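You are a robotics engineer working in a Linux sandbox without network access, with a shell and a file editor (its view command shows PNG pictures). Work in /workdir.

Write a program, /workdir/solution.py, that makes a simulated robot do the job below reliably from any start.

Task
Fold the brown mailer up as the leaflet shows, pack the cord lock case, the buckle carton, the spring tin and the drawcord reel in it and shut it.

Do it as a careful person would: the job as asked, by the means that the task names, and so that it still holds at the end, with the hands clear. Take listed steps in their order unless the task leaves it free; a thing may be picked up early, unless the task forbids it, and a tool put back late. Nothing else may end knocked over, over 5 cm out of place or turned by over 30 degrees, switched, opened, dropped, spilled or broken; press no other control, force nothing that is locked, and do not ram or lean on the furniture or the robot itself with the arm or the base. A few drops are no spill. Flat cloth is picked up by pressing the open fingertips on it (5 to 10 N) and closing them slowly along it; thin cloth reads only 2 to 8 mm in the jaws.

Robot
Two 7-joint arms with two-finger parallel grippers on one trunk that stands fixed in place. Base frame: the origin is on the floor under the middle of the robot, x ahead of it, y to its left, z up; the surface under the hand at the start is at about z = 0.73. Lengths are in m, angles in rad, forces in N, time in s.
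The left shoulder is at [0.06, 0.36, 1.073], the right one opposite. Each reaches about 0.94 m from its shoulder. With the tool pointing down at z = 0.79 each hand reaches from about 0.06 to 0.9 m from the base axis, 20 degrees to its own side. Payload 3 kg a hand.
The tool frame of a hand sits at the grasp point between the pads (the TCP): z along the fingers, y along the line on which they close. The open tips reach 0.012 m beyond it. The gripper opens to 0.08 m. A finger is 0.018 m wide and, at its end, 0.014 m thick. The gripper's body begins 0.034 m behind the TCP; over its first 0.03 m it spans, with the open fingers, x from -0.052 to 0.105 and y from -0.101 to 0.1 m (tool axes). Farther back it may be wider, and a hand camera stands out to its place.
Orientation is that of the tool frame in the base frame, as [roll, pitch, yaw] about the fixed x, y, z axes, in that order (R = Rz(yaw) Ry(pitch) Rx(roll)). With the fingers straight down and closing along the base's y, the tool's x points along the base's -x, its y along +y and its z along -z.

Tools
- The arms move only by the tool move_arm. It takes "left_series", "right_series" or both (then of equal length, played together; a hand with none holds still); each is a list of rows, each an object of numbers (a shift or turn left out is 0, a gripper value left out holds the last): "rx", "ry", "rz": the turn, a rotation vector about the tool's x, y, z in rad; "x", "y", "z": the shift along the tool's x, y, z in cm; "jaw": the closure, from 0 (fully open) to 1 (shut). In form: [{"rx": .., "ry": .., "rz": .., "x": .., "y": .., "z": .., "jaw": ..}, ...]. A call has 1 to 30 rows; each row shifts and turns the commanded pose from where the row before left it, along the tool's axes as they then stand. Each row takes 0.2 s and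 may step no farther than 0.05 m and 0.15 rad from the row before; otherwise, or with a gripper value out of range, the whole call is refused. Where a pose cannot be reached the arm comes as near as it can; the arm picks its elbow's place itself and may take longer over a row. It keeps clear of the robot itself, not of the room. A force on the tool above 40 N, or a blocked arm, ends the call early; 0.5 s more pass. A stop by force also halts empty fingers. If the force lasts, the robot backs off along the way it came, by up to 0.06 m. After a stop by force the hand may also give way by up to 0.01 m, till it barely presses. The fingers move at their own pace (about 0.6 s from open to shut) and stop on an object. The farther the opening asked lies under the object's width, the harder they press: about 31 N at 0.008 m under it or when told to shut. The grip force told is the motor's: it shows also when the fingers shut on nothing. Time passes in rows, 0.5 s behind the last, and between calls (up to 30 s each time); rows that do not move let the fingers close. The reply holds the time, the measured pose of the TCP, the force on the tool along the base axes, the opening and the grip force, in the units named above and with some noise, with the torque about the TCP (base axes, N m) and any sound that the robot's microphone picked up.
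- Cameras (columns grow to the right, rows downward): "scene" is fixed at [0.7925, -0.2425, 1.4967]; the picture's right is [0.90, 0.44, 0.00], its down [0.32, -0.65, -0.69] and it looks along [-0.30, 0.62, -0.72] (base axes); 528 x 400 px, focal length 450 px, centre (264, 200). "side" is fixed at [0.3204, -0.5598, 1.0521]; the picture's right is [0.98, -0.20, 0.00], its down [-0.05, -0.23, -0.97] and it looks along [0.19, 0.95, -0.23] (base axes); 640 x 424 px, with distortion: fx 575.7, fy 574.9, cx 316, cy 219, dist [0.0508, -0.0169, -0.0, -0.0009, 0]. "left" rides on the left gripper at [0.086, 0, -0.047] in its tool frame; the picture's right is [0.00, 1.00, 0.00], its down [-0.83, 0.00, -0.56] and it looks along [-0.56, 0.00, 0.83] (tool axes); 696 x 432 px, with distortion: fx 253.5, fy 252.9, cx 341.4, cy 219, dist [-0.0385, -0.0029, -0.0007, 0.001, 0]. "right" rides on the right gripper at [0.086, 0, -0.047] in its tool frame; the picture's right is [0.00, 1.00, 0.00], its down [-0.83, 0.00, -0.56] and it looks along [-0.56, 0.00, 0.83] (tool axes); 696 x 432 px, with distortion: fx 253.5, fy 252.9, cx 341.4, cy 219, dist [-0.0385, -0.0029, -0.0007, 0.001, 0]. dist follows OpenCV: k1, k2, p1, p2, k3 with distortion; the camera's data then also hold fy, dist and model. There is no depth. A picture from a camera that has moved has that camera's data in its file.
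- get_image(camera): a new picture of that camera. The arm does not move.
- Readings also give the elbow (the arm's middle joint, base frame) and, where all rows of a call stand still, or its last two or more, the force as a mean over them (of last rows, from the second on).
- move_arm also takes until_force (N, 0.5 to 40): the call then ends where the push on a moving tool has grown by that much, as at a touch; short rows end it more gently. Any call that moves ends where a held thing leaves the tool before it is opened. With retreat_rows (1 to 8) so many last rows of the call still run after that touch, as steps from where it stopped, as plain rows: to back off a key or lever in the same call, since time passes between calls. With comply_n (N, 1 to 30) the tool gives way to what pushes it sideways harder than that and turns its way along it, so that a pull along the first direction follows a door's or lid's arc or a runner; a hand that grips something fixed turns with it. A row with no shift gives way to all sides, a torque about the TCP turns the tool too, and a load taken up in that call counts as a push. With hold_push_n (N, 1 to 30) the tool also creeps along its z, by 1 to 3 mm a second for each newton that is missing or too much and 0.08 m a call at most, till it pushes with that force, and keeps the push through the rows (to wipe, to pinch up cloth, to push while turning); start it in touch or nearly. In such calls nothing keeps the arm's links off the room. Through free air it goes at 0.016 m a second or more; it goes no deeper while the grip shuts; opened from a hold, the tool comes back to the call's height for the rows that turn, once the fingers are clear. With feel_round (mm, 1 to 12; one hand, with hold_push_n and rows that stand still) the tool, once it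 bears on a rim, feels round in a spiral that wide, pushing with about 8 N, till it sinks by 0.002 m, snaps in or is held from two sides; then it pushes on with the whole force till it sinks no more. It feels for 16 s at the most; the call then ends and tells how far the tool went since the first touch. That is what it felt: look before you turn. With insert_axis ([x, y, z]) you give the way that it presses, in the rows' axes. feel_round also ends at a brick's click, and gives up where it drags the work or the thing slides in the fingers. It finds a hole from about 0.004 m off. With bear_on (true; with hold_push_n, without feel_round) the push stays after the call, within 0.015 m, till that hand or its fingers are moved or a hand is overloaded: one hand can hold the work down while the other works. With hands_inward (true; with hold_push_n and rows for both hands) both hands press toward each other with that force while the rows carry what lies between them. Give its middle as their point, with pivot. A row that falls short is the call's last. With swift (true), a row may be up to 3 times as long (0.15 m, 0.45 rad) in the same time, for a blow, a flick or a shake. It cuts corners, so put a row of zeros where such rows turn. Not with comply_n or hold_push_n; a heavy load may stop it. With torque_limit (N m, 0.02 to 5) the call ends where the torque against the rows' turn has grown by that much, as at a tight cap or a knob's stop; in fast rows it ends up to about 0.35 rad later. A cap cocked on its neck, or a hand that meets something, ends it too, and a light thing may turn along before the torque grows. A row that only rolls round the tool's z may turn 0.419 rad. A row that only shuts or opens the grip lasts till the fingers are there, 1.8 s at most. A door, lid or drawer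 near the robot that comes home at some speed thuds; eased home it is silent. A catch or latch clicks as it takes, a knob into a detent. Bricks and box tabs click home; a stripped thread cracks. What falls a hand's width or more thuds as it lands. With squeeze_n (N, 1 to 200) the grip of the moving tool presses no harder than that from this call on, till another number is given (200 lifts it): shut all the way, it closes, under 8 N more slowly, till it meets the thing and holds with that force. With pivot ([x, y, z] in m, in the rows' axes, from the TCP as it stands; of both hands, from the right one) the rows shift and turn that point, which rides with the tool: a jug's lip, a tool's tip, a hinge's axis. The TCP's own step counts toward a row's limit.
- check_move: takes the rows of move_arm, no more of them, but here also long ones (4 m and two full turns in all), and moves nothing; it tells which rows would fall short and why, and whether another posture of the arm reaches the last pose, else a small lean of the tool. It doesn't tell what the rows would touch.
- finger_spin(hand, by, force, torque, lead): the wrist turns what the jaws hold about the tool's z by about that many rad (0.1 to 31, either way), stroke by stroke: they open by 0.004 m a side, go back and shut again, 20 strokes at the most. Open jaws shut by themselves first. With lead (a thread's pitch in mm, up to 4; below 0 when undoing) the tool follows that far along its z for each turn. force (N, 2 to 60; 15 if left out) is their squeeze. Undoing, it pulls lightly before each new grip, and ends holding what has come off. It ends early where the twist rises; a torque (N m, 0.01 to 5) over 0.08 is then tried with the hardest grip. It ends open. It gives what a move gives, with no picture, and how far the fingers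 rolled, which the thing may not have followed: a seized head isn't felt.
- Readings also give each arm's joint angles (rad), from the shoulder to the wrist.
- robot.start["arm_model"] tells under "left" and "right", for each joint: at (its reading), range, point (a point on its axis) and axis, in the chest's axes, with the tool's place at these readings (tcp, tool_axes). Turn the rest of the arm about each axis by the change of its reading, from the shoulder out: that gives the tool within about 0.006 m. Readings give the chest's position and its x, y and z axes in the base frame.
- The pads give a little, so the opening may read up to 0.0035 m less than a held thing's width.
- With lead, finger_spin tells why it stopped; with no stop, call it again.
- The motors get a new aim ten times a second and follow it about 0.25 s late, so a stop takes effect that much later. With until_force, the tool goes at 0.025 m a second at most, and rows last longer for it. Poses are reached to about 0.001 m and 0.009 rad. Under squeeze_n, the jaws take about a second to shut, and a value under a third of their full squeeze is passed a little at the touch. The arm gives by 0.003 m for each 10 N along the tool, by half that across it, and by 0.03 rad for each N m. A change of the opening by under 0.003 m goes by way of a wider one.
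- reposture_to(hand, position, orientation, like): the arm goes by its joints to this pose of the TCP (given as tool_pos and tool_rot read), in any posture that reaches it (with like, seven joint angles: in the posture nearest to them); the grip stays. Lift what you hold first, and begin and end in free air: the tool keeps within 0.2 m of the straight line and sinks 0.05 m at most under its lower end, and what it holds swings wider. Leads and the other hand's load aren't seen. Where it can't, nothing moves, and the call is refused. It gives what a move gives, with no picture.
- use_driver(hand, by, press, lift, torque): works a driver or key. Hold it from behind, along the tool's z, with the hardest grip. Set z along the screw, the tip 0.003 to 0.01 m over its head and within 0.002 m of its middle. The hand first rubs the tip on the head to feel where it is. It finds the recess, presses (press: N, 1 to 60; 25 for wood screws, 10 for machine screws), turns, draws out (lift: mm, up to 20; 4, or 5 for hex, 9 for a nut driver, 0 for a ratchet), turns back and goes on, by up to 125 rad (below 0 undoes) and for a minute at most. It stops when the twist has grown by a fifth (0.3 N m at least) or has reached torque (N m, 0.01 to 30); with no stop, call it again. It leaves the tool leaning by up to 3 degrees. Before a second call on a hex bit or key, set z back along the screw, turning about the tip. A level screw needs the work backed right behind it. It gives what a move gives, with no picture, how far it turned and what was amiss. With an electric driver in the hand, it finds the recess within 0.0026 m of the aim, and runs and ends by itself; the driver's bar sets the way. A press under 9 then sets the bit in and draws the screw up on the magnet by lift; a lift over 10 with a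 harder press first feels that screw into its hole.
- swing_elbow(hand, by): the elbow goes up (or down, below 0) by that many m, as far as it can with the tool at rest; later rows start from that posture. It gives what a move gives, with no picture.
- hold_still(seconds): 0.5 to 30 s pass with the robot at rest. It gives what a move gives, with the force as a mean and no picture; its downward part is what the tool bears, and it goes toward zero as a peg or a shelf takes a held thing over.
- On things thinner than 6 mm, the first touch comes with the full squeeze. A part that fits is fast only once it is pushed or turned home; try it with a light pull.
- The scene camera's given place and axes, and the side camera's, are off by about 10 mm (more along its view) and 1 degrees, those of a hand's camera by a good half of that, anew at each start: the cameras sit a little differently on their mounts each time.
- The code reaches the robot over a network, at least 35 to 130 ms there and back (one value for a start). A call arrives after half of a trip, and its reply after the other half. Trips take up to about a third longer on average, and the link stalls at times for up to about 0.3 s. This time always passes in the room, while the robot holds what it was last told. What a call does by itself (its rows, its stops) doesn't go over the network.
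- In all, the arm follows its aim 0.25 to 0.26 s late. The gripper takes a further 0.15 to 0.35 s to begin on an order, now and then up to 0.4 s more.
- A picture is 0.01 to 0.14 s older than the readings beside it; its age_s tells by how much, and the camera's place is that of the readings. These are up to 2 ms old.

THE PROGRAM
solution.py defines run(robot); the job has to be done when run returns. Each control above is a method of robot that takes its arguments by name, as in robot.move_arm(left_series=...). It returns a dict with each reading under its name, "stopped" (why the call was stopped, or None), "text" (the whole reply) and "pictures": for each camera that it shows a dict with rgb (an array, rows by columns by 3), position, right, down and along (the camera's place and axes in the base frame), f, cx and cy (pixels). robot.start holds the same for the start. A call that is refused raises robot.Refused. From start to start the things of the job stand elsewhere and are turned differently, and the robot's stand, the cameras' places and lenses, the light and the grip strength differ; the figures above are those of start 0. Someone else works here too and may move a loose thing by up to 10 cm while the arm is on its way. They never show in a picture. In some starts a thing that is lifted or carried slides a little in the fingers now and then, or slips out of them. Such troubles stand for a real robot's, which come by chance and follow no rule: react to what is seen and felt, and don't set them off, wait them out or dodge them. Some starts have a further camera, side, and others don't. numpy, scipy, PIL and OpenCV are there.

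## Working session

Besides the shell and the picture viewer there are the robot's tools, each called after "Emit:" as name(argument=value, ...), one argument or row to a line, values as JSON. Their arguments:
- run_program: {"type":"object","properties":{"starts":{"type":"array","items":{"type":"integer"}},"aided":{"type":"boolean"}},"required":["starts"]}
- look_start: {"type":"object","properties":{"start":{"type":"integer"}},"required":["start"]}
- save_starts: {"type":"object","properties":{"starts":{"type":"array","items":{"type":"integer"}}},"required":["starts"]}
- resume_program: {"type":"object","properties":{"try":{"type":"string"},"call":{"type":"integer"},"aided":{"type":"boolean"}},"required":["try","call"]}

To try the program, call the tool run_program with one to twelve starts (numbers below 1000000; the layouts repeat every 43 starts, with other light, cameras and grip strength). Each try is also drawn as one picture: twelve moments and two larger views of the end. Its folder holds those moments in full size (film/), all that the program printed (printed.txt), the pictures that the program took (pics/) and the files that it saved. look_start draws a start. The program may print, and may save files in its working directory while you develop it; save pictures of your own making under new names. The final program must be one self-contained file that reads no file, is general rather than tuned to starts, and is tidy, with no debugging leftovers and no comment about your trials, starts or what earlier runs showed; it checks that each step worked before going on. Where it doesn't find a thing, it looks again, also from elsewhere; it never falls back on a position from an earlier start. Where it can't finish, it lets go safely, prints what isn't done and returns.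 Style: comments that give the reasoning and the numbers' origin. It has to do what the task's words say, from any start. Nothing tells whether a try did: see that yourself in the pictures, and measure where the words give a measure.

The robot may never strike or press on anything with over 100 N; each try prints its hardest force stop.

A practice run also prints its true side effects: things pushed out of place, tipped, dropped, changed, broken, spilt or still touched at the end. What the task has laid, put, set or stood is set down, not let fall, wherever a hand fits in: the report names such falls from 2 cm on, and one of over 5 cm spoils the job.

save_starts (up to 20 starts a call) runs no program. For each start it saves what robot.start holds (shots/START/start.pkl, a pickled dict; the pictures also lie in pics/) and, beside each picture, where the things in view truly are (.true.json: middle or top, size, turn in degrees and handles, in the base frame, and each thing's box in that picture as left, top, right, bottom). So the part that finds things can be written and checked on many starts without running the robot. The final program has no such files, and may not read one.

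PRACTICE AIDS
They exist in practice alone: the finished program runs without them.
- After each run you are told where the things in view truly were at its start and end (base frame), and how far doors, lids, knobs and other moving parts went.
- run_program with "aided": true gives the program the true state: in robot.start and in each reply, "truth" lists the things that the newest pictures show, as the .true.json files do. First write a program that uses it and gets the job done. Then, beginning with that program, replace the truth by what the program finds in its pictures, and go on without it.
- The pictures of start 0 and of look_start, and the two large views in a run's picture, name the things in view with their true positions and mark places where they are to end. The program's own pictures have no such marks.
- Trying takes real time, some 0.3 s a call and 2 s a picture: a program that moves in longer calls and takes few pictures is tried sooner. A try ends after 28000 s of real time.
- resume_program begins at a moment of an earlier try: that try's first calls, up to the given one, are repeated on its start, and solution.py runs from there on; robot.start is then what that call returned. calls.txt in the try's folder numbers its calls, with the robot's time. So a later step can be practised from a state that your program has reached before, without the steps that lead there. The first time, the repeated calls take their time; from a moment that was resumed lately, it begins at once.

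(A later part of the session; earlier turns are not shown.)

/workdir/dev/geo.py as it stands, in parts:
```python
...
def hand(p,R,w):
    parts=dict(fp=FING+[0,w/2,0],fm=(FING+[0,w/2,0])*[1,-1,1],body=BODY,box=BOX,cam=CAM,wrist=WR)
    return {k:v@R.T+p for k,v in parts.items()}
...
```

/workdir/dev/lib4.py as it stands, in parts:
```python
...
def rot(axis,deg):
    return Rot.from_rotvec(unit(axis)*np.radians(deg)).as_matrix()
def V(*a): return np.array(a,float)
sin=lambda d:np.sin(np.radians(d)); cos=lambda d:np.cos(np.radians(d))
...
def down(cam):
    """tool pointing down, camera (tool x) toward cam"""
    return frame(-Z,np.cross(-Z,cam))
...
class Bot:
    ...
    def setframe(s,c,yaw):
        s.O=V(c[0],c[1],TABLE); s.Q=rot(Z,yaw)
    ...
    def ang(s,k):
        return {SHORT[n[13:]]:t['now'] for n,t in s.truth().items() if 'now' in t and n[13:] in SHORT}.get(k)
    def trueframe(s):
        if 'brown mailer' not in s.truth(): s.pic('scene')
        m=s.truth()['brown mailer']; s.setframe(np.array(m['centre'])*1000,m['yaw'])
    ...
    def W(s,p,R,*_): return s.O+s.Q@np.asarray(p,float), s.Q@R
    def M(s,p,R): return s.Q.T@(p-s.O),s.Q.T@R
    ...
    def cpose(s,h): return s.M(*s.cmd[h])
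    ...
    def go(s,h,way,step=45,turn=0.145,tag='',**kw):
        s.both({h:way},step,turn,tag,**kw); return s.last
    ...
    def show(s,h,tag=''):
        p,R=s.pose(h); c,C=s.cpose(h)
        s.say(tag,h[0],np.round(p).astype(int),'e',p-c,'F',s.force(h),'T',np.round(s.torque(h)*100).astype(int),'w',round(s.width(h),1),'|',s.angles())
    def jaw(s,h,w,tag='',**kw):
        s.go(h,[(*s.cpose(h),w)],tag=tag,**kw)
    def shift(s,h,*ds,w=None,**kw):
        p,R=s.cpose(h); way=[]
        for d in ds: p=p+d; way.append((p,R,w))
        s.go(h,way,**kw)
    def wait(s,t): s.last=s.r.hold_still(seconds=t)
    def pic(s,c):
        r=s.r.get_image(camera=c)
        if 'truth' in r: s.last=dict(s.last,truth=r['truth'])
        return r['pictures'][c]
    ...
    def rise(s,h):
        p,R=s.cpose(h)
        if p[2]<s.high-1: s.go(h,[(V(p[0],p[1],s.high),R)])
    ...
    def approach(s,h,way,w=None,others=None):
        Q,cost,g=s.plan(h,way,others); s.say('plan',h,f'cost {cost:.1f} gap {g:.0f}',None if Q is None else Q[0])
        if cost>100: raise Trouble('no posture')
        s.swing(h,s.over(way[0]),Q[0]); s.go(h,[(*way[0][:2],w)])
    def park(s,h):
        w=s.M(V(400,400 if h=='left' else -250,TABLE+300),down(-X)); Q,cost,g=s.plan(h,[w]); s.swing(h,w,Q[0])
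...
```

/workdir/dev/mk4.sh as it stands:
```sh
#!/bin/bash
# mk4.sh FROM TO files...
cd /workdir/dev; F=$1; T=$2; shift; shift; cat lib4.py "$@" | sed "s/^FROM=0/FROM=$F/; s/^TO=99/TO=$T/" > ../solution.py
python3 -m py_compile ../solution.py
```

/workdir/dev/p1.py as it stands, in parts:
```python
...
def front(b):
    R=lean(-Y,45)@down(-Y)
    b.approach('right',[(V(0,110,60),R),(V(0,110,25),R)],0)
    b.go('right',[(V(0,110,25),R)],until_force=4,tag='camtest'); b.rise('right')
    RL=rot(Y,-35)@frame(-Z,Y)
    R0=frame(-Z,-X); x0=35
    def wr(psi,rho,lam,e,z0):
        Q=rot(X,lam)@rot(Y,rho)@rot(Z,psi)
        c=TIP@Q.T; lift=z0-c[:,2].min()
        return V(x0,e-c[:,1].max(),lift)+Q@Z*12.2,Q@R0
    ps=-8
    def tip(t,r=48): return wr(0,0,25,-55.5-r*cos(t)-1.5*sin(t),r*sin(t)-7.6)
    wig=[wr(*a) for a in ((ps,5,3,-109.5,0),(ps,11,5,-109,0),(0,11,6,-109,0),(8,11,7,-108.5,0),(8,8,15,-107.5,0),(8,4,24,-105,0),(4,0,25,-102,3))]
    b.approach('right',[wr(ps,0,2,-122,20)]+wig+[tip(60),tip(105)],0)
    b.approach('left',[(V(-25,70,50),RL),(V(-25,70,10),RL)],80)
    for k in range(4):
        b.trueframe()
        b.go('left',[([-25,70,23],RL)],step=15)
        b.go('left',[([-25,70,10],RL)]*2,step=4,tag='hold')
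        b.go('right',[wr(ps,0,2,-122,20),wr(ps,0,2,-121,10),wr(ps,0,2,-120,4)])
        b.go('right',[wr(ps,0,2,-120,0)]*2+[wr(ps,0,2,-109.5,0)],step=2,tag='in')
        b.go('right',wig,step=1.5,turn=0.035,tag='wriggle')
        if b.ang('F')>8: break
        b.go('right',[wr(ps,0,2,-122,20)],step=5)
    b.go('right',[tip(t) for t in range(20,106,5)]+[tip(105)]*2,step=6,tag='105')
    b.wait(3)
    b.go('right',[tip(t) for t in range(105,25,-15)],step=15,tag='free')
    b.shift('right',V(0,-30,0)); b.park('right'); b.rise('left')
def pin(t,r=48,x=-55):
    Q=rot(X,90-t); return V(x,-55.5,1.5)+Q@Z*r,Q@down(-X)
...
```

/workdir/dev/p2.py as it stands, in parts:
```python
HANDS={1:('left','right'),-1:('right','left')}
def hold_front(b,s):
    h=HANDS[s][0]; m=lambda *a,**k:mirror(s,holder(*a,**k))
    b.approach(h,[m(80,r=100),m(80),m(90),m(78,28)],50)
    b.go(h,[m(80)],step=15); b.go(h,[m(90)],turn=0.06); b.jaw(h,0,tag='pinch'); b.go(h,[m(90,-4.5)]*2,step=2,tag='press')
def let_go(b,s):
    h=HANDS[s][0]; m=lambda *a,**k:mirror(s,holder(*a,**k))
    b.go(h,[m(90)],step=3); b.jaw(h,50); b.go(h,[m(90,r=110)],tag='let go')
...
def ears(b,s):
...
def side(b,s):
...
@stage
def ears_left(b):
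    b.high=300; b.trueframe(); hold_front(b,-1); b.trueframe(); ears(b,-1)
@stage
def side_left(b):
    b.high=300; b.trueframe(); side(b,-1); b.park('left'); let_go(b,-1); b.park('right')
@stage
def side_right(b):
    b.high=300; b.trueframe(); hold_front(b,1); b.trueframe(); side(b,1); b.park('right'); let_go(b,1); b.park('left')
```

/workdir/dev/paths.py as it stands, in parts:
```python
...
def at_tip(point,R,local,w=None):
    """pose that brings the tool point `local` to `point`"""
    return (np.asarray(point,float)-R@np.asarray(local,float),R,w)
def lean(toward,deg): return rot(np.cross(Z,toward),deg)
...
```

```bash
cd /workdir/dev; python3 - <<'EOF'
s=open('p1.py').read()
i=s.index('def pin(t')
s=s[:i]+'''def pin(t,r=48,x=55):
    Q=rot(X,90-t); return V(x,-55.5,1.5)+Q@Z*r,Q@down(X)
def raised(w,dz): return (w[0]+dz*Z,*w[1:])
def up(a):
    p,R=pin(a+np.interp(a,[0,25,80],[72,50,30]))
    return p+V(0,111*(1-cos(a))+0.6*min(1,a/10),111*sin(a)),R
EDGE=305; YC=130
@stage
def carry(b):
    b.trueframe(); lo=max(64,int(b.ang('F'))); h='right'
    O,Q=b.O,b.Q; b.setframe((EDGE+135,YC),-90); goal=[b.W(*w) for w in [raised(pin(72),90),pin(72),up(25),up(50),up(80)]]; b.O,b.Q=O,Q
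    b.park('left')
    b.approach(h,[pin(lo,90),pin(lo),pin(125),pin(72),raised(pin(72),90)]+[b.M(*w) for w in goal],40)
    b.go(h,[pin(lo)],step=10)
    b.jaw(h,0,tag='pinch')
    b.go(h,[pin(t) for t in range(lo,73,4)])
    b.shift(h,V(0,0,90),step=15,tag='up')
    p,R=b.cpose(h); b.setframe((EDGE+135,YC),-90)
    b.go(h,[(p,R)],step=20,turn=0.1,tag='over')
    b.go(h,[pin(72)],step=12,tag='down')
@stage
def tilt(b):
    """the lid is held on the table and the base swung up about the back crease"""
    R=lean(-X,10)@down(-X); h,g='right','left'
    b.approach(g,[(V(-62,165,40),R),(V(-62,165,10),R)],80)
    b.go(g,[(V(-62,165,20),R)]); b.go(g,[(V(-62,165,10.5),R)]*2,step=4,tag='press')
    for top in (20,50,80):
        b.go(h,[up(a) for a in range(top-25 if top>20 else 5,top+1,5)],step=12,tag=f'tilt {top}')
    b.show(g); b.pic('side')
    b.go(h,[up(a) for a in range(75,39,-5)],step=12,tag='40')
    b.shift(g,V(0,0,20),V(-130,0,50),V(0,-40,100))
    b.go(h,[up(a) for a in range(35,-1,-5)],step=12,tag='flat')
    b.go(h,[pin(t) for t in range(79,126,7)]+[pin(125)]*2,tag='125')
    b.wait(4)
    b.go(h,[pin(t) for t in range(121,71,-7)])
    b.jaw(h,30,tag='open'); b.go(h,[pin(72,100)]); b.pic('side'); b.show(h)
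@stage
def back(b):
    b.trueframe(); RH=down(X); b.high=260
    def push(t,d,lam):
        return at_tip(V(np.interp(t,[50,110],[50,0]),55.5+d*cos(t),d*sin(t)),lean(Y,lam)@down(-Y),(9,0,12.2),0)
    b.rise('left')
    b.approach('right',[(V(180,0,30),RH),(V(180,0,8),RH)],80)
    way=[push(*a) for a in((25,200,20),(40,192,20),(50,185,25),(60,180,30),(70,178,35),(80,175,35),(90,175,35),(100,172,35),(110,160,35),(118,120,35),(124,90,35),(130,80,35))]
    b.approach('left',[raised(way[0],60)]+way,0)
    b.go('right',[(V(180,0,9),RH)]*2,step=5,tag='hold')
    b.go('left',way[:7],step=20,tag='90')
    b.go('left',way[7:],step=15,tag='130')
    b.go('left',[push(t,80,35) for t in (133,136)],step=6,tag='136')
    b.pic('side')
    b.wait(12)
    b.go('left',way[:3:-1],step=25,tag='free')
    b.high=300
    b.shift('left',V(0,40,30)); b.park('left'); b.rise('right')
    b.pic('side')
'''
open('p1.py','w').write(s)
s=open('p2.py').read()
i=s.index('@stage')
s=s[:i]+'''@stage
def ears_left(b):
    b.high=300; b.trueframe(); hold_front(b,-1,(490,YC)); b.trueframe(); ears(b,-1); b.park('left'); let_go(b,-1); b.park('right')
@stage
def ears_right(b):
    b.high=300; b.trueframe(); hold_front(b,1); b.trueframe(); ears(b,1)
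@stage
def side_right(b):
    b.high=300; b.trueframe(); side(b,1); b.park('right'); let_go(b,1); b.park('left')
@stage
def side_left(b):
    b.high=300; b.trueframe(); hold_front(b,-1); b.trueframe(); side(b,-1); b.park('left'); let_go(b,-1); b.park('right')
'''
s=s.replace("def hold_front(b,s):","def hold_front(b,s,to=None):").replace("b.jaw(h,0,tag='pinch'); b.go(h,[m(90,-4.5)]*2","b.jaw(h,0,tag='pinch')\n    if to: b.setframe(to,-90); b.go(h,[m(90,1)],step=12,tag='slid')\n    b.go(h,[m(90,-4.5)]*2")
open('p2.py','w').write(s)
EOF
./mk4.sh 0 3 paths.py p1.py p2.py; python3 mock.py 0 | cut -c1-170 | grep -E "plan|TROUBLE|===|least|differs"; ./mk4.sh 3 9 paths.py p1.py p2.py; python3 mock.py 0 0.49 0.13 -90 | cut -c1-170 | grep -E "plan|TROUBLE|===|least|differs"
```

```text
[0] === stage 0 front t=0
[0] plan right cost 0.8 gap 212 [ 0.8  0.7  0.   1.4 -0.   1.   0.4]
[4] plan right cost 1.0 gap 254 [ 1.1  0.1 -0.2  2.4  0.   0.6  0.6]
[6] plan left cost 3.5 gap 44 [ 1.9  0.5 -1.4  2.4  0.8  0.8 -1.3]
[21] === stage 1 carry t=46
[22] plan right cost 0.8 gap 162 [ 1.3  0.2 -0.4  2.3  0.1  0.7 -1.2]
[30] === stage 2 tilt t=62
[30] plan left cost 0.4 gap 73 [ 0.5  0.3 -0.2  2.1  0.1  0.7 -1.3]
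[47] === stage 3 back t=92
[48] plan right cost 0.5 gap 217 [ 0.8  0.2 -0.2  2.1  0.   0.9 -1.4]
[51] plan left cost 0.8 gap 34 [ 0.4  0.4 -0.2  1.7  0.1  1.   0.7]
[65] === end t=135 F=60 M(0,0,1) y-64 t0
least gap (np.float64(-25.655667463829914), 37) cpu 2.2902719974517822
[0] === stage 3 back t=0
[0] plan right cost 0.4 gap 393 [ 0.6  0.   0.   2.2 -0.   0.9 -0.9]
[2] plan left cost 1.4 gap 34 [ 0.5  0.7 -0.2  1.3  0.1  1.2  0.3]
[16] === stage 4 ears_left t=41
[16] plan right cost 0.7 gap 163 [ 0.9  0.1 -0.   2.1  0.   1.  -0.7]
[23] plan left cost 1.4 gap 40 [ 0.8 -0.2 -0.7  2.4 -0.2  0.9 -1.3]
[43] === stage 5 ears_right t=90
[43] plan left cost 3.8 gap 235 [-0.7 -0.8  1.   2.6  0.8  1.2 -1.8]
[49] plan right cost 0.8 gap 45 [-0.5  0.2  1.1  2.1 -0.2  1.  -0.8]
[62] === stage 6 side_right t=127
[62] plan right cost 4.9 gap 11 [ 0.8 -0.2 -0.3  2.4 -0.1  0.9 -1. ]
[86] === stage 7 side_left t=170
[86] plan right cost 0.8 gap 163 [ 0.9  0.1 -0.   2.1  0.   1.  -0.7]
[92] plan left cost 4.8 gap 11 [ 0.  -0.4 -0.   2.6 -0.   0.9 -1.6]
[115] === end t=222 F=60 M(0,0,1) y-90 t0
least gap (np.float64(-0.2454317256244991), 80) cpu 4.662152051925659
```

```bash
cd /workdir/dev; cat > t1.py <<'EOF'
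import numpy as np,geo
g={}; exec(open('lib4.py').read()+open('paths.py').read()+open('p1.py').read()+open('p2.py').read(),g); globals().update(g)
for px,py,l in ((-62,165,10),(-68,165,20),(-68,170,25)):
  R=lean(-X,l)@down(-X); H=geo.hand(V(px,py,10+0),R,80)
  for a in (50,65,80):
    print(px,l,a,geo.hh(H,geo.hand(*up(a),3)),up(a)[0])
EOF
python3 t1.py
```

```text
-62 10 50 hands 94 wrist/body [ 55.  -14.5 134.5]
-62 10 65 hands 78 wrist/body [ 55.   17.9 149.3]
-62 10 80 hands 68 wrist/box [ 55.   53.2 155.9]
-68 20 50 hands 114 body/box [ 55.  -14.5 134.5]
-68 20 65 hands 104 body/box [ 55.   17.9 149.3]
-68 20 80 hands 98 wrist/box [ 55.   53.2 155.9]
-68 25 50 hands 124 body/box [ 55.  -14.5 134.5]
-68 25 65 hands 114 body/box [ 55.   17.9 149.3]
-68 25 80 hands 105 box/body [ 55.   53.2 155.9]
```

```bash
cd /workdir/dev; sed -i 's/R=lean(-X,10)@down(-X); h,g=/R=lean(-X,20)@down(-X); h,g=/; s/V(-62,165,40),R),(V(-62,165,10),R)/V(-64,165,40),R),(V(-64,165,10),R)/; s/(V(-62,165,20),R)\]); b.go(g,\[(V(-62,165,10.5),R)/(V(-64,165,22),R)]); b.go(g,[(V(-64,165,12),R)/' p1.py; grep -n "165" p1.py; ./mk4.sh 0 3 paths.py p1.py p2.py; python3 mock.py 0 | cut -c1-170 | grep -E "plan|TROUBLE|===|least|differs"
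```

```text
55:    b.approach(g,[(V(-64,165,40),R),(V(-64,165,10),R)],80)
56:    b.go(g,[(V(-64,165,22),R)]); b.go(g,[(V(-64,165,12),R)]*2,step=4,tag='press')
[0] === stage 0 front t=0
[0] plan right cost 0.8 gap 212 [ 0.8  0.7  0.   1.4 -0.   1.   0.4]
[4] plan right cost 1.0 gap 254 [ 1.1  0.1 -0.2  2.4  0.   0.6  0.6]
[6] plan left cost 3.5 gap 44 [ 1.9  0.5 -1.4  2.4  0.8  0.8 -1.3]
[21] === stage 1 carry t=46
[22] plan right cost 0.8 gap 162 [ 1.3  0.2 -0.4  2.3  0.1  0.7 -1.2]
[30] === stage 2 tilt t=62
[30] plan left cost 0.5 gap 104 [ 0.5  0.3 -0.2  2.1  0.1  0.7 -1.3]
[47] === stage 3 back t=92
[48] plan right cost 0.5 gap 242 [ 0.8  0.2 -0.2  2.1  0.   0.9 -1.4]
[51] plan left cost 0.8 gap 34 [ 0.4  0.4 -0.2  1.7  0.1  1.   0.7]
[65] === end t=135 F=60 M(0,0,1) y-64 t0
least gap (np.float64(3.077593284612348), 37) cpu 2.0557353496551514
```

Emit:
run_program(
  starts=[0],
  aided=true,
)

```text
start 0: the program ran to its end; ended at 30 s after 14 calls; force stops 1, the hardest at 40 N; side effects: sample box is still touched; sample box back is still touched; picture: runs/030_start0/film.png
truly, at the start (base frame, m): brown mailer middle [0.448, 0.131, 0.731], turned -64.0 degrees; cord lock case middle [0.448, 0.426, 0.741], turned 75.0 degrees; brown mailer inside top [0.451, 0.133, 0.733], turned -64.0 degrees; buckle carton middle [0.6, 0.409, 0.74], turned -19.0 degrees; spring tin middle [0.742, 0.546, 0.74], turned 11.0 degrees; drawcord reel middle [0.36, 0.527, 0.74], turned 147.0 degrees; brown mailer right outer wall middle [0.501, 0.021, 0.731], turned to -0.0 degrees (shut 90.0, open 0.0); brown mailer right wall top middle [0.515, -0.008, 0.731], turned to 0.0 degrees (shut 90.0, open 0.0); brown mailer right front ear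 middle [0.422, -0.008, 0.731], turned to -0.0 degrees (shut 90.0, open 0.0); brown mailer right back ear middle [0.572, 0.065, 0.731], turned to 0.0 degrees (shut 90.0, open 0.0); brown mailer right inner wall middle [0.529, -0.037, 0.731], turned to 0.0 degrees (shut 90.0, open 0.0); brown mailer front wall middle [0.372, 0.095, 0.731], turned to 0.0 degrees (shut 90.0, open 0.0); brown mailer back wall middle [0.524, 0.168, 0.731], turned to -0.0 degrees (shut 90.0, open 0.0); brown mailer right lid wing middle [0.644, 0.112, 0.731], turned to 0.0 degrees (shut 90.0, open 0.0); brown mailer lid middle [0.598, 0.204, 0.731], turned to -0.0 degrees (shut 90.0, open 0.0); liner ring middle [0.475, -0.165, 0.75], turned -90.0 degrees
truly, at the end (base frame, m): brown mailer middle [0.451, 0.132, 0.732], turned -63.0 degrees; cord lock case middle [0.448, 0.426, 0.741], turned 75.0 degrees; brown mailer inside top [0.455, 0.134, 0.733], turned -63.0 degrees; buckle carton middle [0.6, 0.409, 0.74], turned -19.0 degrees; spring tin middle [0.742, 0.546, 0.74], turned 11.0 degrees; drawcord reel middle [0.36, 0.527, 0.74], turned 147.0 degrees; brown mailer back wall middle [0.527, 0.171, 0.731], turned to -0.0 degrees (shut 90.0, open 0.0); brown mailer front wall middle [0.377, 0.093, 0.732], turned to 1.0 degrees (shut 90.0, open 0.0); brown mailer left back ear middle [0.473, 0.272, 0.732], turned to 0.1 degrees (shut 90.0, open 0.0); brown mailer right front ear middle [0.43, -0.008, 0.732], turned to 0.0 degrees (shut 90.0, open 0.0); brown mailer lid middle [0.6, 0.209, 0.732], turned to 0.0 degrees (shut 90.0, open 0.0); brown mailer left outer wall middle [0.395, 0.24, 0.732], turned to 0.1 degrees (shut 90.0, open 0.0); brown mailer left lid wing middle [0.553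, 0.301, 0.732], turned to 0.1 degrees (shut 90.0, open 0.0); brown mailer right back ear middle [0.578, 0.068, 0.732], turned to 0.1 degrees (shut 90.0, open 0.0); brown mailer left wall top middle [0.38, 0.269, 0.732], turned to -0.0 degrees (shut 90.0, open 0.0); brown mailer left front ear middle [0.325, 0.195, 0.732], turned to 0.0 degrees (shut 90.0, open 0.0)
truly, parts that move: brown mailer right outer wall turns from 90 (shut) to 0 (open) degrees: -0 at the start, -0 to -0 on the way, 0 at the end; brown mailer right wall top turns from 90 (shut) to 0 (open) degrees: 0 at the start, 0 to 0 on the way, -0 at the end; brown mailer right front ear turns from 90 (shut) to 0 (open) degrees: -0 at the start, -0 to -0 on the way, 0 at the end; brown mailer right back ear turns from 90 (shut) to 0 (open) degrees: 0 at the start, 0 to 0.1 on the way, 0.1 at the end; brown mailer right inner wall turns from 90 (shut) to 0 (open) degrees: 0 at the start, 0 to 0 on the way, -0 at the end; brown mailer front wall turns from 90 (shut) to 0 (open) degrees: 0 at the start, 0 to 1 on the way, 1 at the end; brown mailer back wall turns from 90 (shut) to 0 (open) degrees: -0 at the start, -0 to -0 on the way, -0 at the end; brown mailer right lid wing turns from 90 (shut) to 0 (open) degrees: 0 at the start, 0 to 0 on the way, 0 at the end
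[0] === stage 0 front t=0
[0] plan right cost 0.8 gap 212 [ 0.8  0.7  0.   1.4 -0.   1.   0.4]
[3] STOP stopped in row 1 (right hand): the force on the tool changed by as much as was asked; the 
[3] camtest r [  1 109  36] e [0. 0. 0.] F [ 1.   0.5 -0.3] T [-3 -4  4] w 0.0 |  M(-1,-0,1) y-64 t0
[4] plan right cost 1.0 gap 254 [ 1.1  0.1 -0.2  2.4  0.   0.6  0.6]
[6] plan left cost 3.5 gap 43 [ 1.9  0.5 -1.4  2.4  0.8  0.8 -1.3]
[10] hold l [-25  69  18] e [ 0.3 -0.5  7.9] F [-1.2 -3.4 23.2] T [-20  10  -3] w 79.8 |  M(0,0,1) y-64 t0
[12] in r [  34 -123   13] e [-0.6 -2.6  0.1] F [ 0.7 -7.1  4.4] T [-7  4  5] w 0.0 |  M(0,0,1) y-64 t0
[13] STOP stopped in row 30 (left hand): the force on the tool passed its limit at 40 N (the reading
[13] stop l [-25  71  18] e [0.1 1.  8. ] F [-1.5 -2.7  5.8] T [-4  0  9] w 79.8 | F=1 M(2,4,1) y-63 t0
[13] stop r [  37 -123   15] e [0. 0. 0.] F [-0.2 -0.4  0.3] T [-3 -6 -3] w 0.0 | F=1 M(2,4,1) y-63 t0
[13] TROUBLE stopped
[14] === end t=29 F=1 M(2,4,1) y-63 t0
```

```bash
cd /workdir; cat runs/030_start0/calls.txt | cut -c1-260; ls runs/030_start0 runs/030_start0/film; grep -h -E "hold|in r|wriggle|STOP" runs/02[6-9]*/printed.txt | cut -c1-160
```

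```text
1 1.8 s reposture_to
2 3.8 s move_arm
3 5.7 s move_arm
4 7.1 s move_arm
5 9.0 s reposture_to
6 10.5 s move_arm
7 15.1 s reposture_to
8 16.8 s move_arm
9 17.8 s move_arm
10 19.4 s move_arm
11 20.5 s move_arm
12 22.9 s move_arm
13 29.4 s move_arm
14 29.5 s get_image
runs/030_start0:
calls.txt
film
film.png
pics
printed.txt
solution.py

runs/030_start0/film:
00_0s.png
01_0s.png
02_6s.png
03_6s.png
04_15s.png
05_15s.png
06_21s.png
07_21s.png
08_29s.png
09_29s.png
10_30s.png
11_30s.png
[5] hold l [-26.2  69.4  17.5] e [-1.2 -0.6  7.5] F [-4.2 -3.3 20. ] T [-9  7 -1] w 79.8 g 0 |  M(0,0,1) y-64 t0
[8] in r [  34.9 -123.9   12.8] e [-0.1 -3.2  0.2] F [ 0.4 -4.8  2.3] T [-1  2  7] w 0.0 g 22 |  M(0,0,1) y-64 t0
[10] wriggle r [  37.3 -120.4   16.4] e [ 2.3 -4.3 -1.8] F [  3.2 -10.7  -1.8] T [ -7  -3 -12] w 0.0 g 22 | F=10 M(1,4,2) y-63 t0
[35] STOP stopped in row 19 (left hand): the force on the tool passed its limit at 40 N (the readings are from after the stop); the commanded pose is now the me
[42] hold r [63.6 71.7 18. ] e [3.6 1.7 6. ] F [ 1.2 -6.2 17.8] T [-7 -3  1] w 79.5 g 0 | F=67 M(0,0,2) y-63 t0
[44] hold off r [262.   70.6 162.3] e [2.  0.6 0.3] F [-0.   0.1  0. ] T [-4  0  0] w 79.9 g 0 | F=118 rfe=-1 M(1,9,1) y-68 t0
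[47] STOP stopped in row 6 (left hand): the force on the tool passed its limit at 41 N (the readings are from after the stop); the commanded pose is now the mea
[48] STOP stopped in row 5 (left hand): the force on the tool passed its limit at 44 N (the readings are from after the stop); the commanded pose is now the mea
[14] hold l [-26  69  18] e [-0.8 -0.6  7.7] F [-2.8 -3.5 22.1] T [-13   4  -2] w 79.8 |  M(0,0,1) y-64 t0
[16] in r [  35 -124   13] e [ 0.1 -3.3  0. ] F [ 0.4 -4.9  1.4] T [-5  3  4] w 0.0 |  M(0,0,1) y-64 t0
[18] wriggle r [  36 -121   16] e [ 1.5 -5.2 -1.8] F [  2.9 -10.5  -1.7] T [-7  0 -8] w 0.0 | F=11 M(0,3,2) y-63 t0
[37] hold r [240  20 151] e [ 54.6  20.1 142.8] F [ 0.3  0.2 -0.7] T [-2 -1  0] w 80.0 | F=74 M(0,0,2) y-90 t0
[46] STOP stopped in row 2 (left hand): the force on the tool passed its limit at 52 N (the readings are from after the stop); the commanded pose is now the mea
[6] hold l [-25  70  18] e [0.2 0.3 7.8] F [ 2.2 -0.2 23.1] T [-16   9   4] w 79.7 |  M(-1,0,1) y-64 t0
[8] in r [  35 -124   13] e [-0.4 -3.1  0.3] F [-2.8 -6.   1.4] T [-4  5 10] w 0.0 |  M(-1,0,1) y-64 t0
[10] wriggle r [  37 -121   16] e [ 2.1 -5.3 -2.3] F [  1.7 -11.1  -1.8] T [-7  0 -8] w 0.0 | F=11 M(-0,2,2) y-63 t0
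[6] hold l [-25  70  18] e [-0.4 -0.1  7.6] F [-0.3 -3.1 25.9] T [ 5 13 -9] w 79.9 |  M(0,0,1) y-79 t0
[8] in r [  34 -124   13] e [-0.6 -3.1  0.4] F [ 1.8 -5.3  0.4] T [-4  1  8] w 0.0 |  M(0,0,1) y-79 t0
[10] wriggle r [  36 -121   18] e [ 0.9 -5.  -0.5] F [ 2.1 -9.9 -1.5] T [-10  -5 -11] w 0.0 | F=12 M(1,3,2) y-78 t0
[18] STOP stopped (left hand): the arm was blocked; the commanded pose is now the measured one
```

View /workdir/runs/030_start0/film.png

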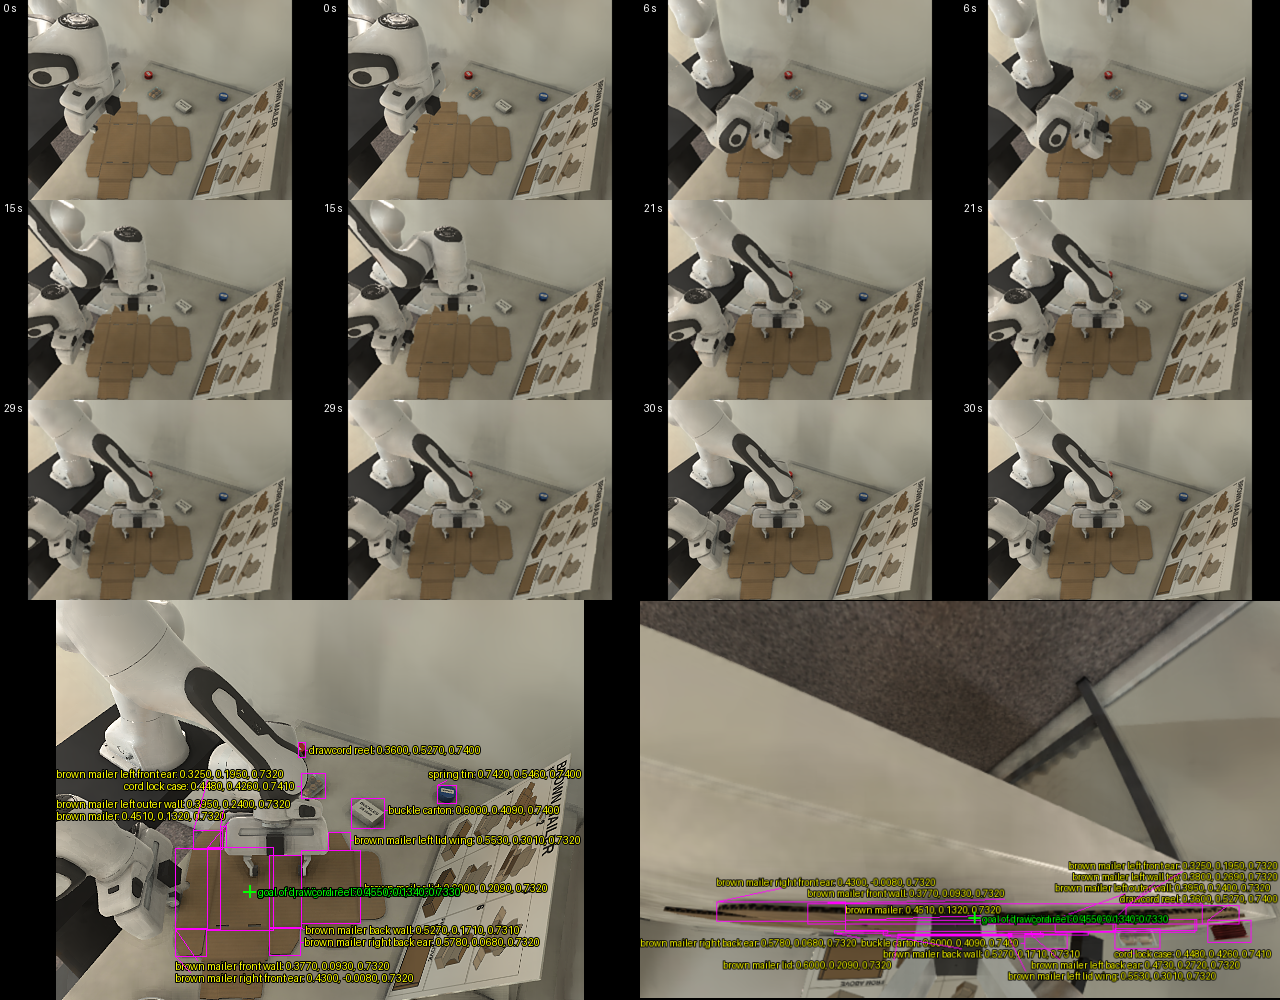

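```bash
cd /workdir/dev; python3 - <<'EOF'
s=open('p1.py').read()
i=s.index("    R=lean(-Y,45)"); j=s.index("    RL=rot(Y,-35)")
s=s[:i]+s[j:]
i=s.index("    b.approach('left',[(V(-25,70,50),RL)"); j=s.index("    b.go('right',[tip(t) for t in range(20,106,5)]")
s=s[:i]+'''    b.approach('left',[(V(-25,70,50),RL),(V(-25,70,10),RL)],48)
    for k in range(4):
        try:
            b.trueframe()
            b.go('left',[([-25,70,23],RL)],step=15)
            b.go('left',[([-25,70,12],RL)]*2,step=4,tag='hold')
            b.go('right',[wr(ps,0,2,-122,20),wr(ps,0,2,-121,10),wr(ps,0,2,-120,4)])
            b.go('right',[wr(ps,0,2,-120,0)]*2+[wr(ps,0,2,-109.5,0)],step=2,tag='in')
            b.go('right',wig,step=1.5,turn=0.035,tag='wriggle')
            if b.ang('F')>8: break
        except Trouble: pass
        b.go('right',[wr(ps,0,2,-125,20)],step=5); b.go('left',[([-25,70,25],RL)])
'''+s[j:]
open('p1.py','w').write(s)
EOF
./mk4.sh 0 3 paths.py p1.py p2.py; python3 mock.py 0 | cut -c1-170 | grep -E "TROUBLE|least|differs"
```

```text
least gap (np.float64(3.077593284612348), 33) cpu 1.83022141456604
```

Emit:
run_program(
  starts=[0],
  aided=true,
)

```text
start 0: the program ran to its end; ended at 112 s after 58 calls; force stops 1, the hardest at 40 N; side effects: sample box back is still touched; sample box lid is still touched; picture: runs/031_start0/film.png
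truly, at the start (base frame, m): brown mailer middle [0.448, 0.131, 0.731], turned -64.0 degrees; cord lock case middle [0.448, 0.426, 0.741], turned 75.0 degrees; brown mailer inside top [0.451, 0.133, 0.733], turned -64.0 degrees; buckle carton middle [0.6, 0.409, 0.74], turned -19.0 degrees; spring tin middle [0.742, 0.546, 0.74], turned 11.0 degrees; drawcord reel middle [0.36, 0.527, 0.74], turned 147.0 degrees; brown mailer right outer wall middle [0.501, 0.021, 0.731], turned to -0.0 degrees (shut 90.0, open 0.0); brown mailer right wall top middle [0.515, -0.008, 0.731], turned to 0.0 degrees (shut 90.0, open 0.0); brown mailer right front ear middle [0.422, -0.008, 0.731], turned to -0.0 degrees (shut 90.0, open 0.0); brown mailer right back ear middle [0.572, 0.065, 0.731], turned to 0.0 degrees (shut 90.0, open 0.0); brown mailer right inner wall middle [0.529, -0.037, 0.731], turned to 0.0 degrees (shut 90.0, open 0.0); brown mailer front wall middle [0.372, 0.095, 0.731], turned to 0.0 degrees (shut 90.0, open 0.0); brown mailer back wall middle [0.524, 0.168, 0.731], turned to -0.0 degrees (shut 90.0, open 0.0); brown mailer right lid wing middle [0.644, 0.112, 0.731], turned to 0.0 degrees (shut 90.0, open 0.0); brown mailer lid middle [0.598, 0.204, 0.731], turned to -0.0 degrees (shut 90.0, open 0.0); liner ring middle [0.475, -0.165, 0.75], turned -90.0 degrees
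truly, at the end (base frame, m): brown mailer middle [0.458, 0.135, 0.732], turned -61.0 degrees; cord lock case middle [0.448, 0.426, 0.741], turned 75.0 degrees; brown mailer inside top [0.462, 0.137, 0.733], turned -61.0 degrees; buckle carton middle [0.6, 0.409, 0.74], turned -19.0 degrees; spring tin middle [0.742, 0.546, 0.74], turned 11.0 degrees; drawcord reel middle [0.36, 0.527, 0.74], turned 147.0 degrees; brown mailer lid middle [0.605, 0.217, 0.731], turned to 0.0 degrees (shut 90.0, open 0.0); brown mailer back wall middle [0.532, 0.176, 0.731], turned to -0.0 degrees (shut 90.0, open 0.0); brown mailer right lid wing middle [0.656, 0.127, 0.731], turned to 0.1 degrees (shut 90.0, open 0.0); brown mailer tuck flap middle [0.674, 0.255, 0.731], turned to 0.0 degrees (shut 90.0, open 0.0); brown mailer right back ear middle [0.587, 0.076, 0.732], turned to 0.1 degrees (shut 90.0, open 0.0); brown mailer left lid wing middle [0.555, 0.307, 0.731], turned to 0.0 degrees (shut 90.0, open 0.0); brown mailer left back ear middle [0.476, 0.276, 0.732], turned to 0.0 degrees (shut 90.0, open 0.0); brown mailer right outer wall middle [0.518, 0.028, 0.732], turned to 0.1 degrees (shut 90.0, open 0.0); brown mailer right front ear middle [0.441, -0.005, 0.732], turned to -0.0 degrees (shut 90.0, open 0.0); brown mailer front wall middle [0.385, 0.094, 0.732], turned to 0.1 degrees (shut 90.0, open 0.0)
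truly, parts that move: brown mailer right outer wall turns from 90 (shut) to 0 (open) degrees: -0 at the start, -0 to 0.2 on the way, 0.1 at the end; brown mailer right wall top turns from 90 (shut) to 0 (open) degrees: 0 at the start, 0 to 0 on the way, -0 at the end; brown mailer right front ear turns from 90 (shut) to 0 (open) degrees: -0 at the start, -0 to -0 on the way, -0 at the end; brown mailer right back ear turns from 90 (shut) to 0 (open) degrees: 0 at the start, 0 to 0.1 on the way, 0.1 at the end; brown mailer right inner wall turns from 90 (shut) to 0 (open) degrees: 0 at the start, 0 to 0 on the way, -0 at the end; brown mailer front wall turns from 90 (shut) to 0 (open) degrees: 0 at the start, 0 to 5.6 on the way, 0.1 at the end; brown mailer back wall turns from 90 (shut) to 0 (open) degrees: -0 at the start, -0 to 0.9 on the way, -0 at the end; brown mailer right lid wing turns from 90 (shut) to 0 (open) degrees: 0 at the start, 0 to 0.1 on the way, 0.1 at the end
-1] w 48.2 |  M(0,0,1) y-63 t0
[16] in r [  35 -124   13] e [ 0.1 -3.1  0. ] F [ 1.5 -7.8  5.2] T [-13  -7   0] w 0.0 |  M(0,0,1) y-63 t0
[18] wriggle r [  37 -121   17] e [ 2.2 -4.8 -1.3] F [ 3.6 -8.9 -0.9] T [-10  -4 -11] w 0.0 | B=1 F=5 M(1,4,2) y-61 t1
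[22] hold l [-25  70  18] e [-0.4  0.3  5.9] F [-0.3  0.5 17. ] T [-6  4 -5] w 48.0 | F=1 M(0,0,1) y-61 t0
[24] STOP stopped in row 6 (right hand): the force on the tool passed its limit at 40 N (the reading
[24] stop l [-26  70  18] e [-0.8  0.4  6.3] F [-1.3 -0.2  1.8] T [ 0 -1 -3] w 48.0 | F=1 M(-0,-1,1) y-61 t0
[24] stop r [  35 -130   13] e [0. 0. 0.] F [-0.3  0.4  0.9] T [ 3 -1  1] w 4.5 | F=1 M(-0,-1,1) y-61 t0
[28] hold l [-26  71  18] e [-0.7  0.5  6.1] F [0.1 0.6 1.3] T [-1 -2  2] w 48.0 | F=1 M(0,0,1) y-61 t0
[30] in r [  36 -122   12] e [ 0.8 -1.7 -0.1] F [ 0.5 -2.9  2.1] T [-3 -5 -1] w 0.0 |  M(1,2,2) y-61 t0
[32] wriggle r [  36 -117   18] e [ 0.5 -0.9 -0.7] F [-0.1 -0.5 -0.6] T [-2  5  2] w 0.0 |  M(1,4,1) y-61 t0
[35] 105 r [ 36 -59  53] e [ 1.  -1.  -0.7] F [-0.3  0.3  0.4] T [ 0  0 -3] w 0.0 |  M(1,4,1) y-61 t0
[37] free r [  36 -112   30] e [ 1.2 -0.7 -1.1] F [0.  1.1 0.6] T [1 2 1] w 0.0 |  M(1,4,1) y-61 t0
[41] === stage 1 carry t=83
[42] plan right cost 0.8 gap 161 [ 1.1  0.2 -0.2  2.3  0.1  0.7 -1.3]
[46] pinch r [ 56 -77  44] e [ 0.9 -0.8 -0.6] F [-0.8  0.9  0.1] T [ 2 -1  0] w 0.0 |  M(0,0,1) y-61 t0
[48] up r [ 56 -70 137] e [ 0.9  0.2 -0.5] F [ 0.2 -0.1  0.6] T [ 0  1 -3] w 0.0 |  M(0,0,1) y-61 t0
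[49] over r [ 56 -70 137] e [ 0.6  0.  -0.1] F [ 0.5 -1.1  0.3] T [-1  0  1] w 0.0 |  M(-5,18,1) y-61 t0
[50] down r [ 55 -70  48] e [0.4 0.  0.4] F [-0.3 -0.1 -1. ] T [ 2 -1  1] w 0.0 |  M(-5,18,1) y-61 t0
[50] === stage 2 tilt t=100
[50] plan left cost 0.5 gap 104 [ 0.5  0.3 -0.2  2.1  0.1  0.7 -1.3]
[54] press l [-64 166  17] e [-0.1  0.8  5.4] F [-0.9 -2.  13.9] T [-14   7  -4] w 80.2 |  M(-5,18,2) y-61 t0
[55] tilt 20 r [ 56 -61  86] e [ 0.7 -0.2  0.1] F [-0.5 -0.4  0.3] T [ 0 -1  0] w 0.0 |  M(-5,18,2) y-61 t0
[56] tilt 50 r [ 55 -15 136] e [-0.1 -0.4  1.3] F [0.5 0.1 0.1] T [ 0 -2 -2] w 0.0 |  M(-5,18,2) y-61 t0
[57] NOTE ['right hand out of reach, approached as far as the arm can: row 6 (row 6: the arm would meet the other arm; short by 0.006 m and 0.035 rad)']
[57] tilt 80 r [ 56  35 153] e [  1.4 -18.2  -2.5] F [0.2 0.9 0. ] T [0 0 2] w 0.0 |  M(-5,18,2) y-61 t0
[57] TROUBLE right is off, q=[[0.79, 0.49, -0.03, 1.85, 0.23, 1.0, -0.96]]
[58] === end t=112  M(-5,18,2) y-61 t0
```

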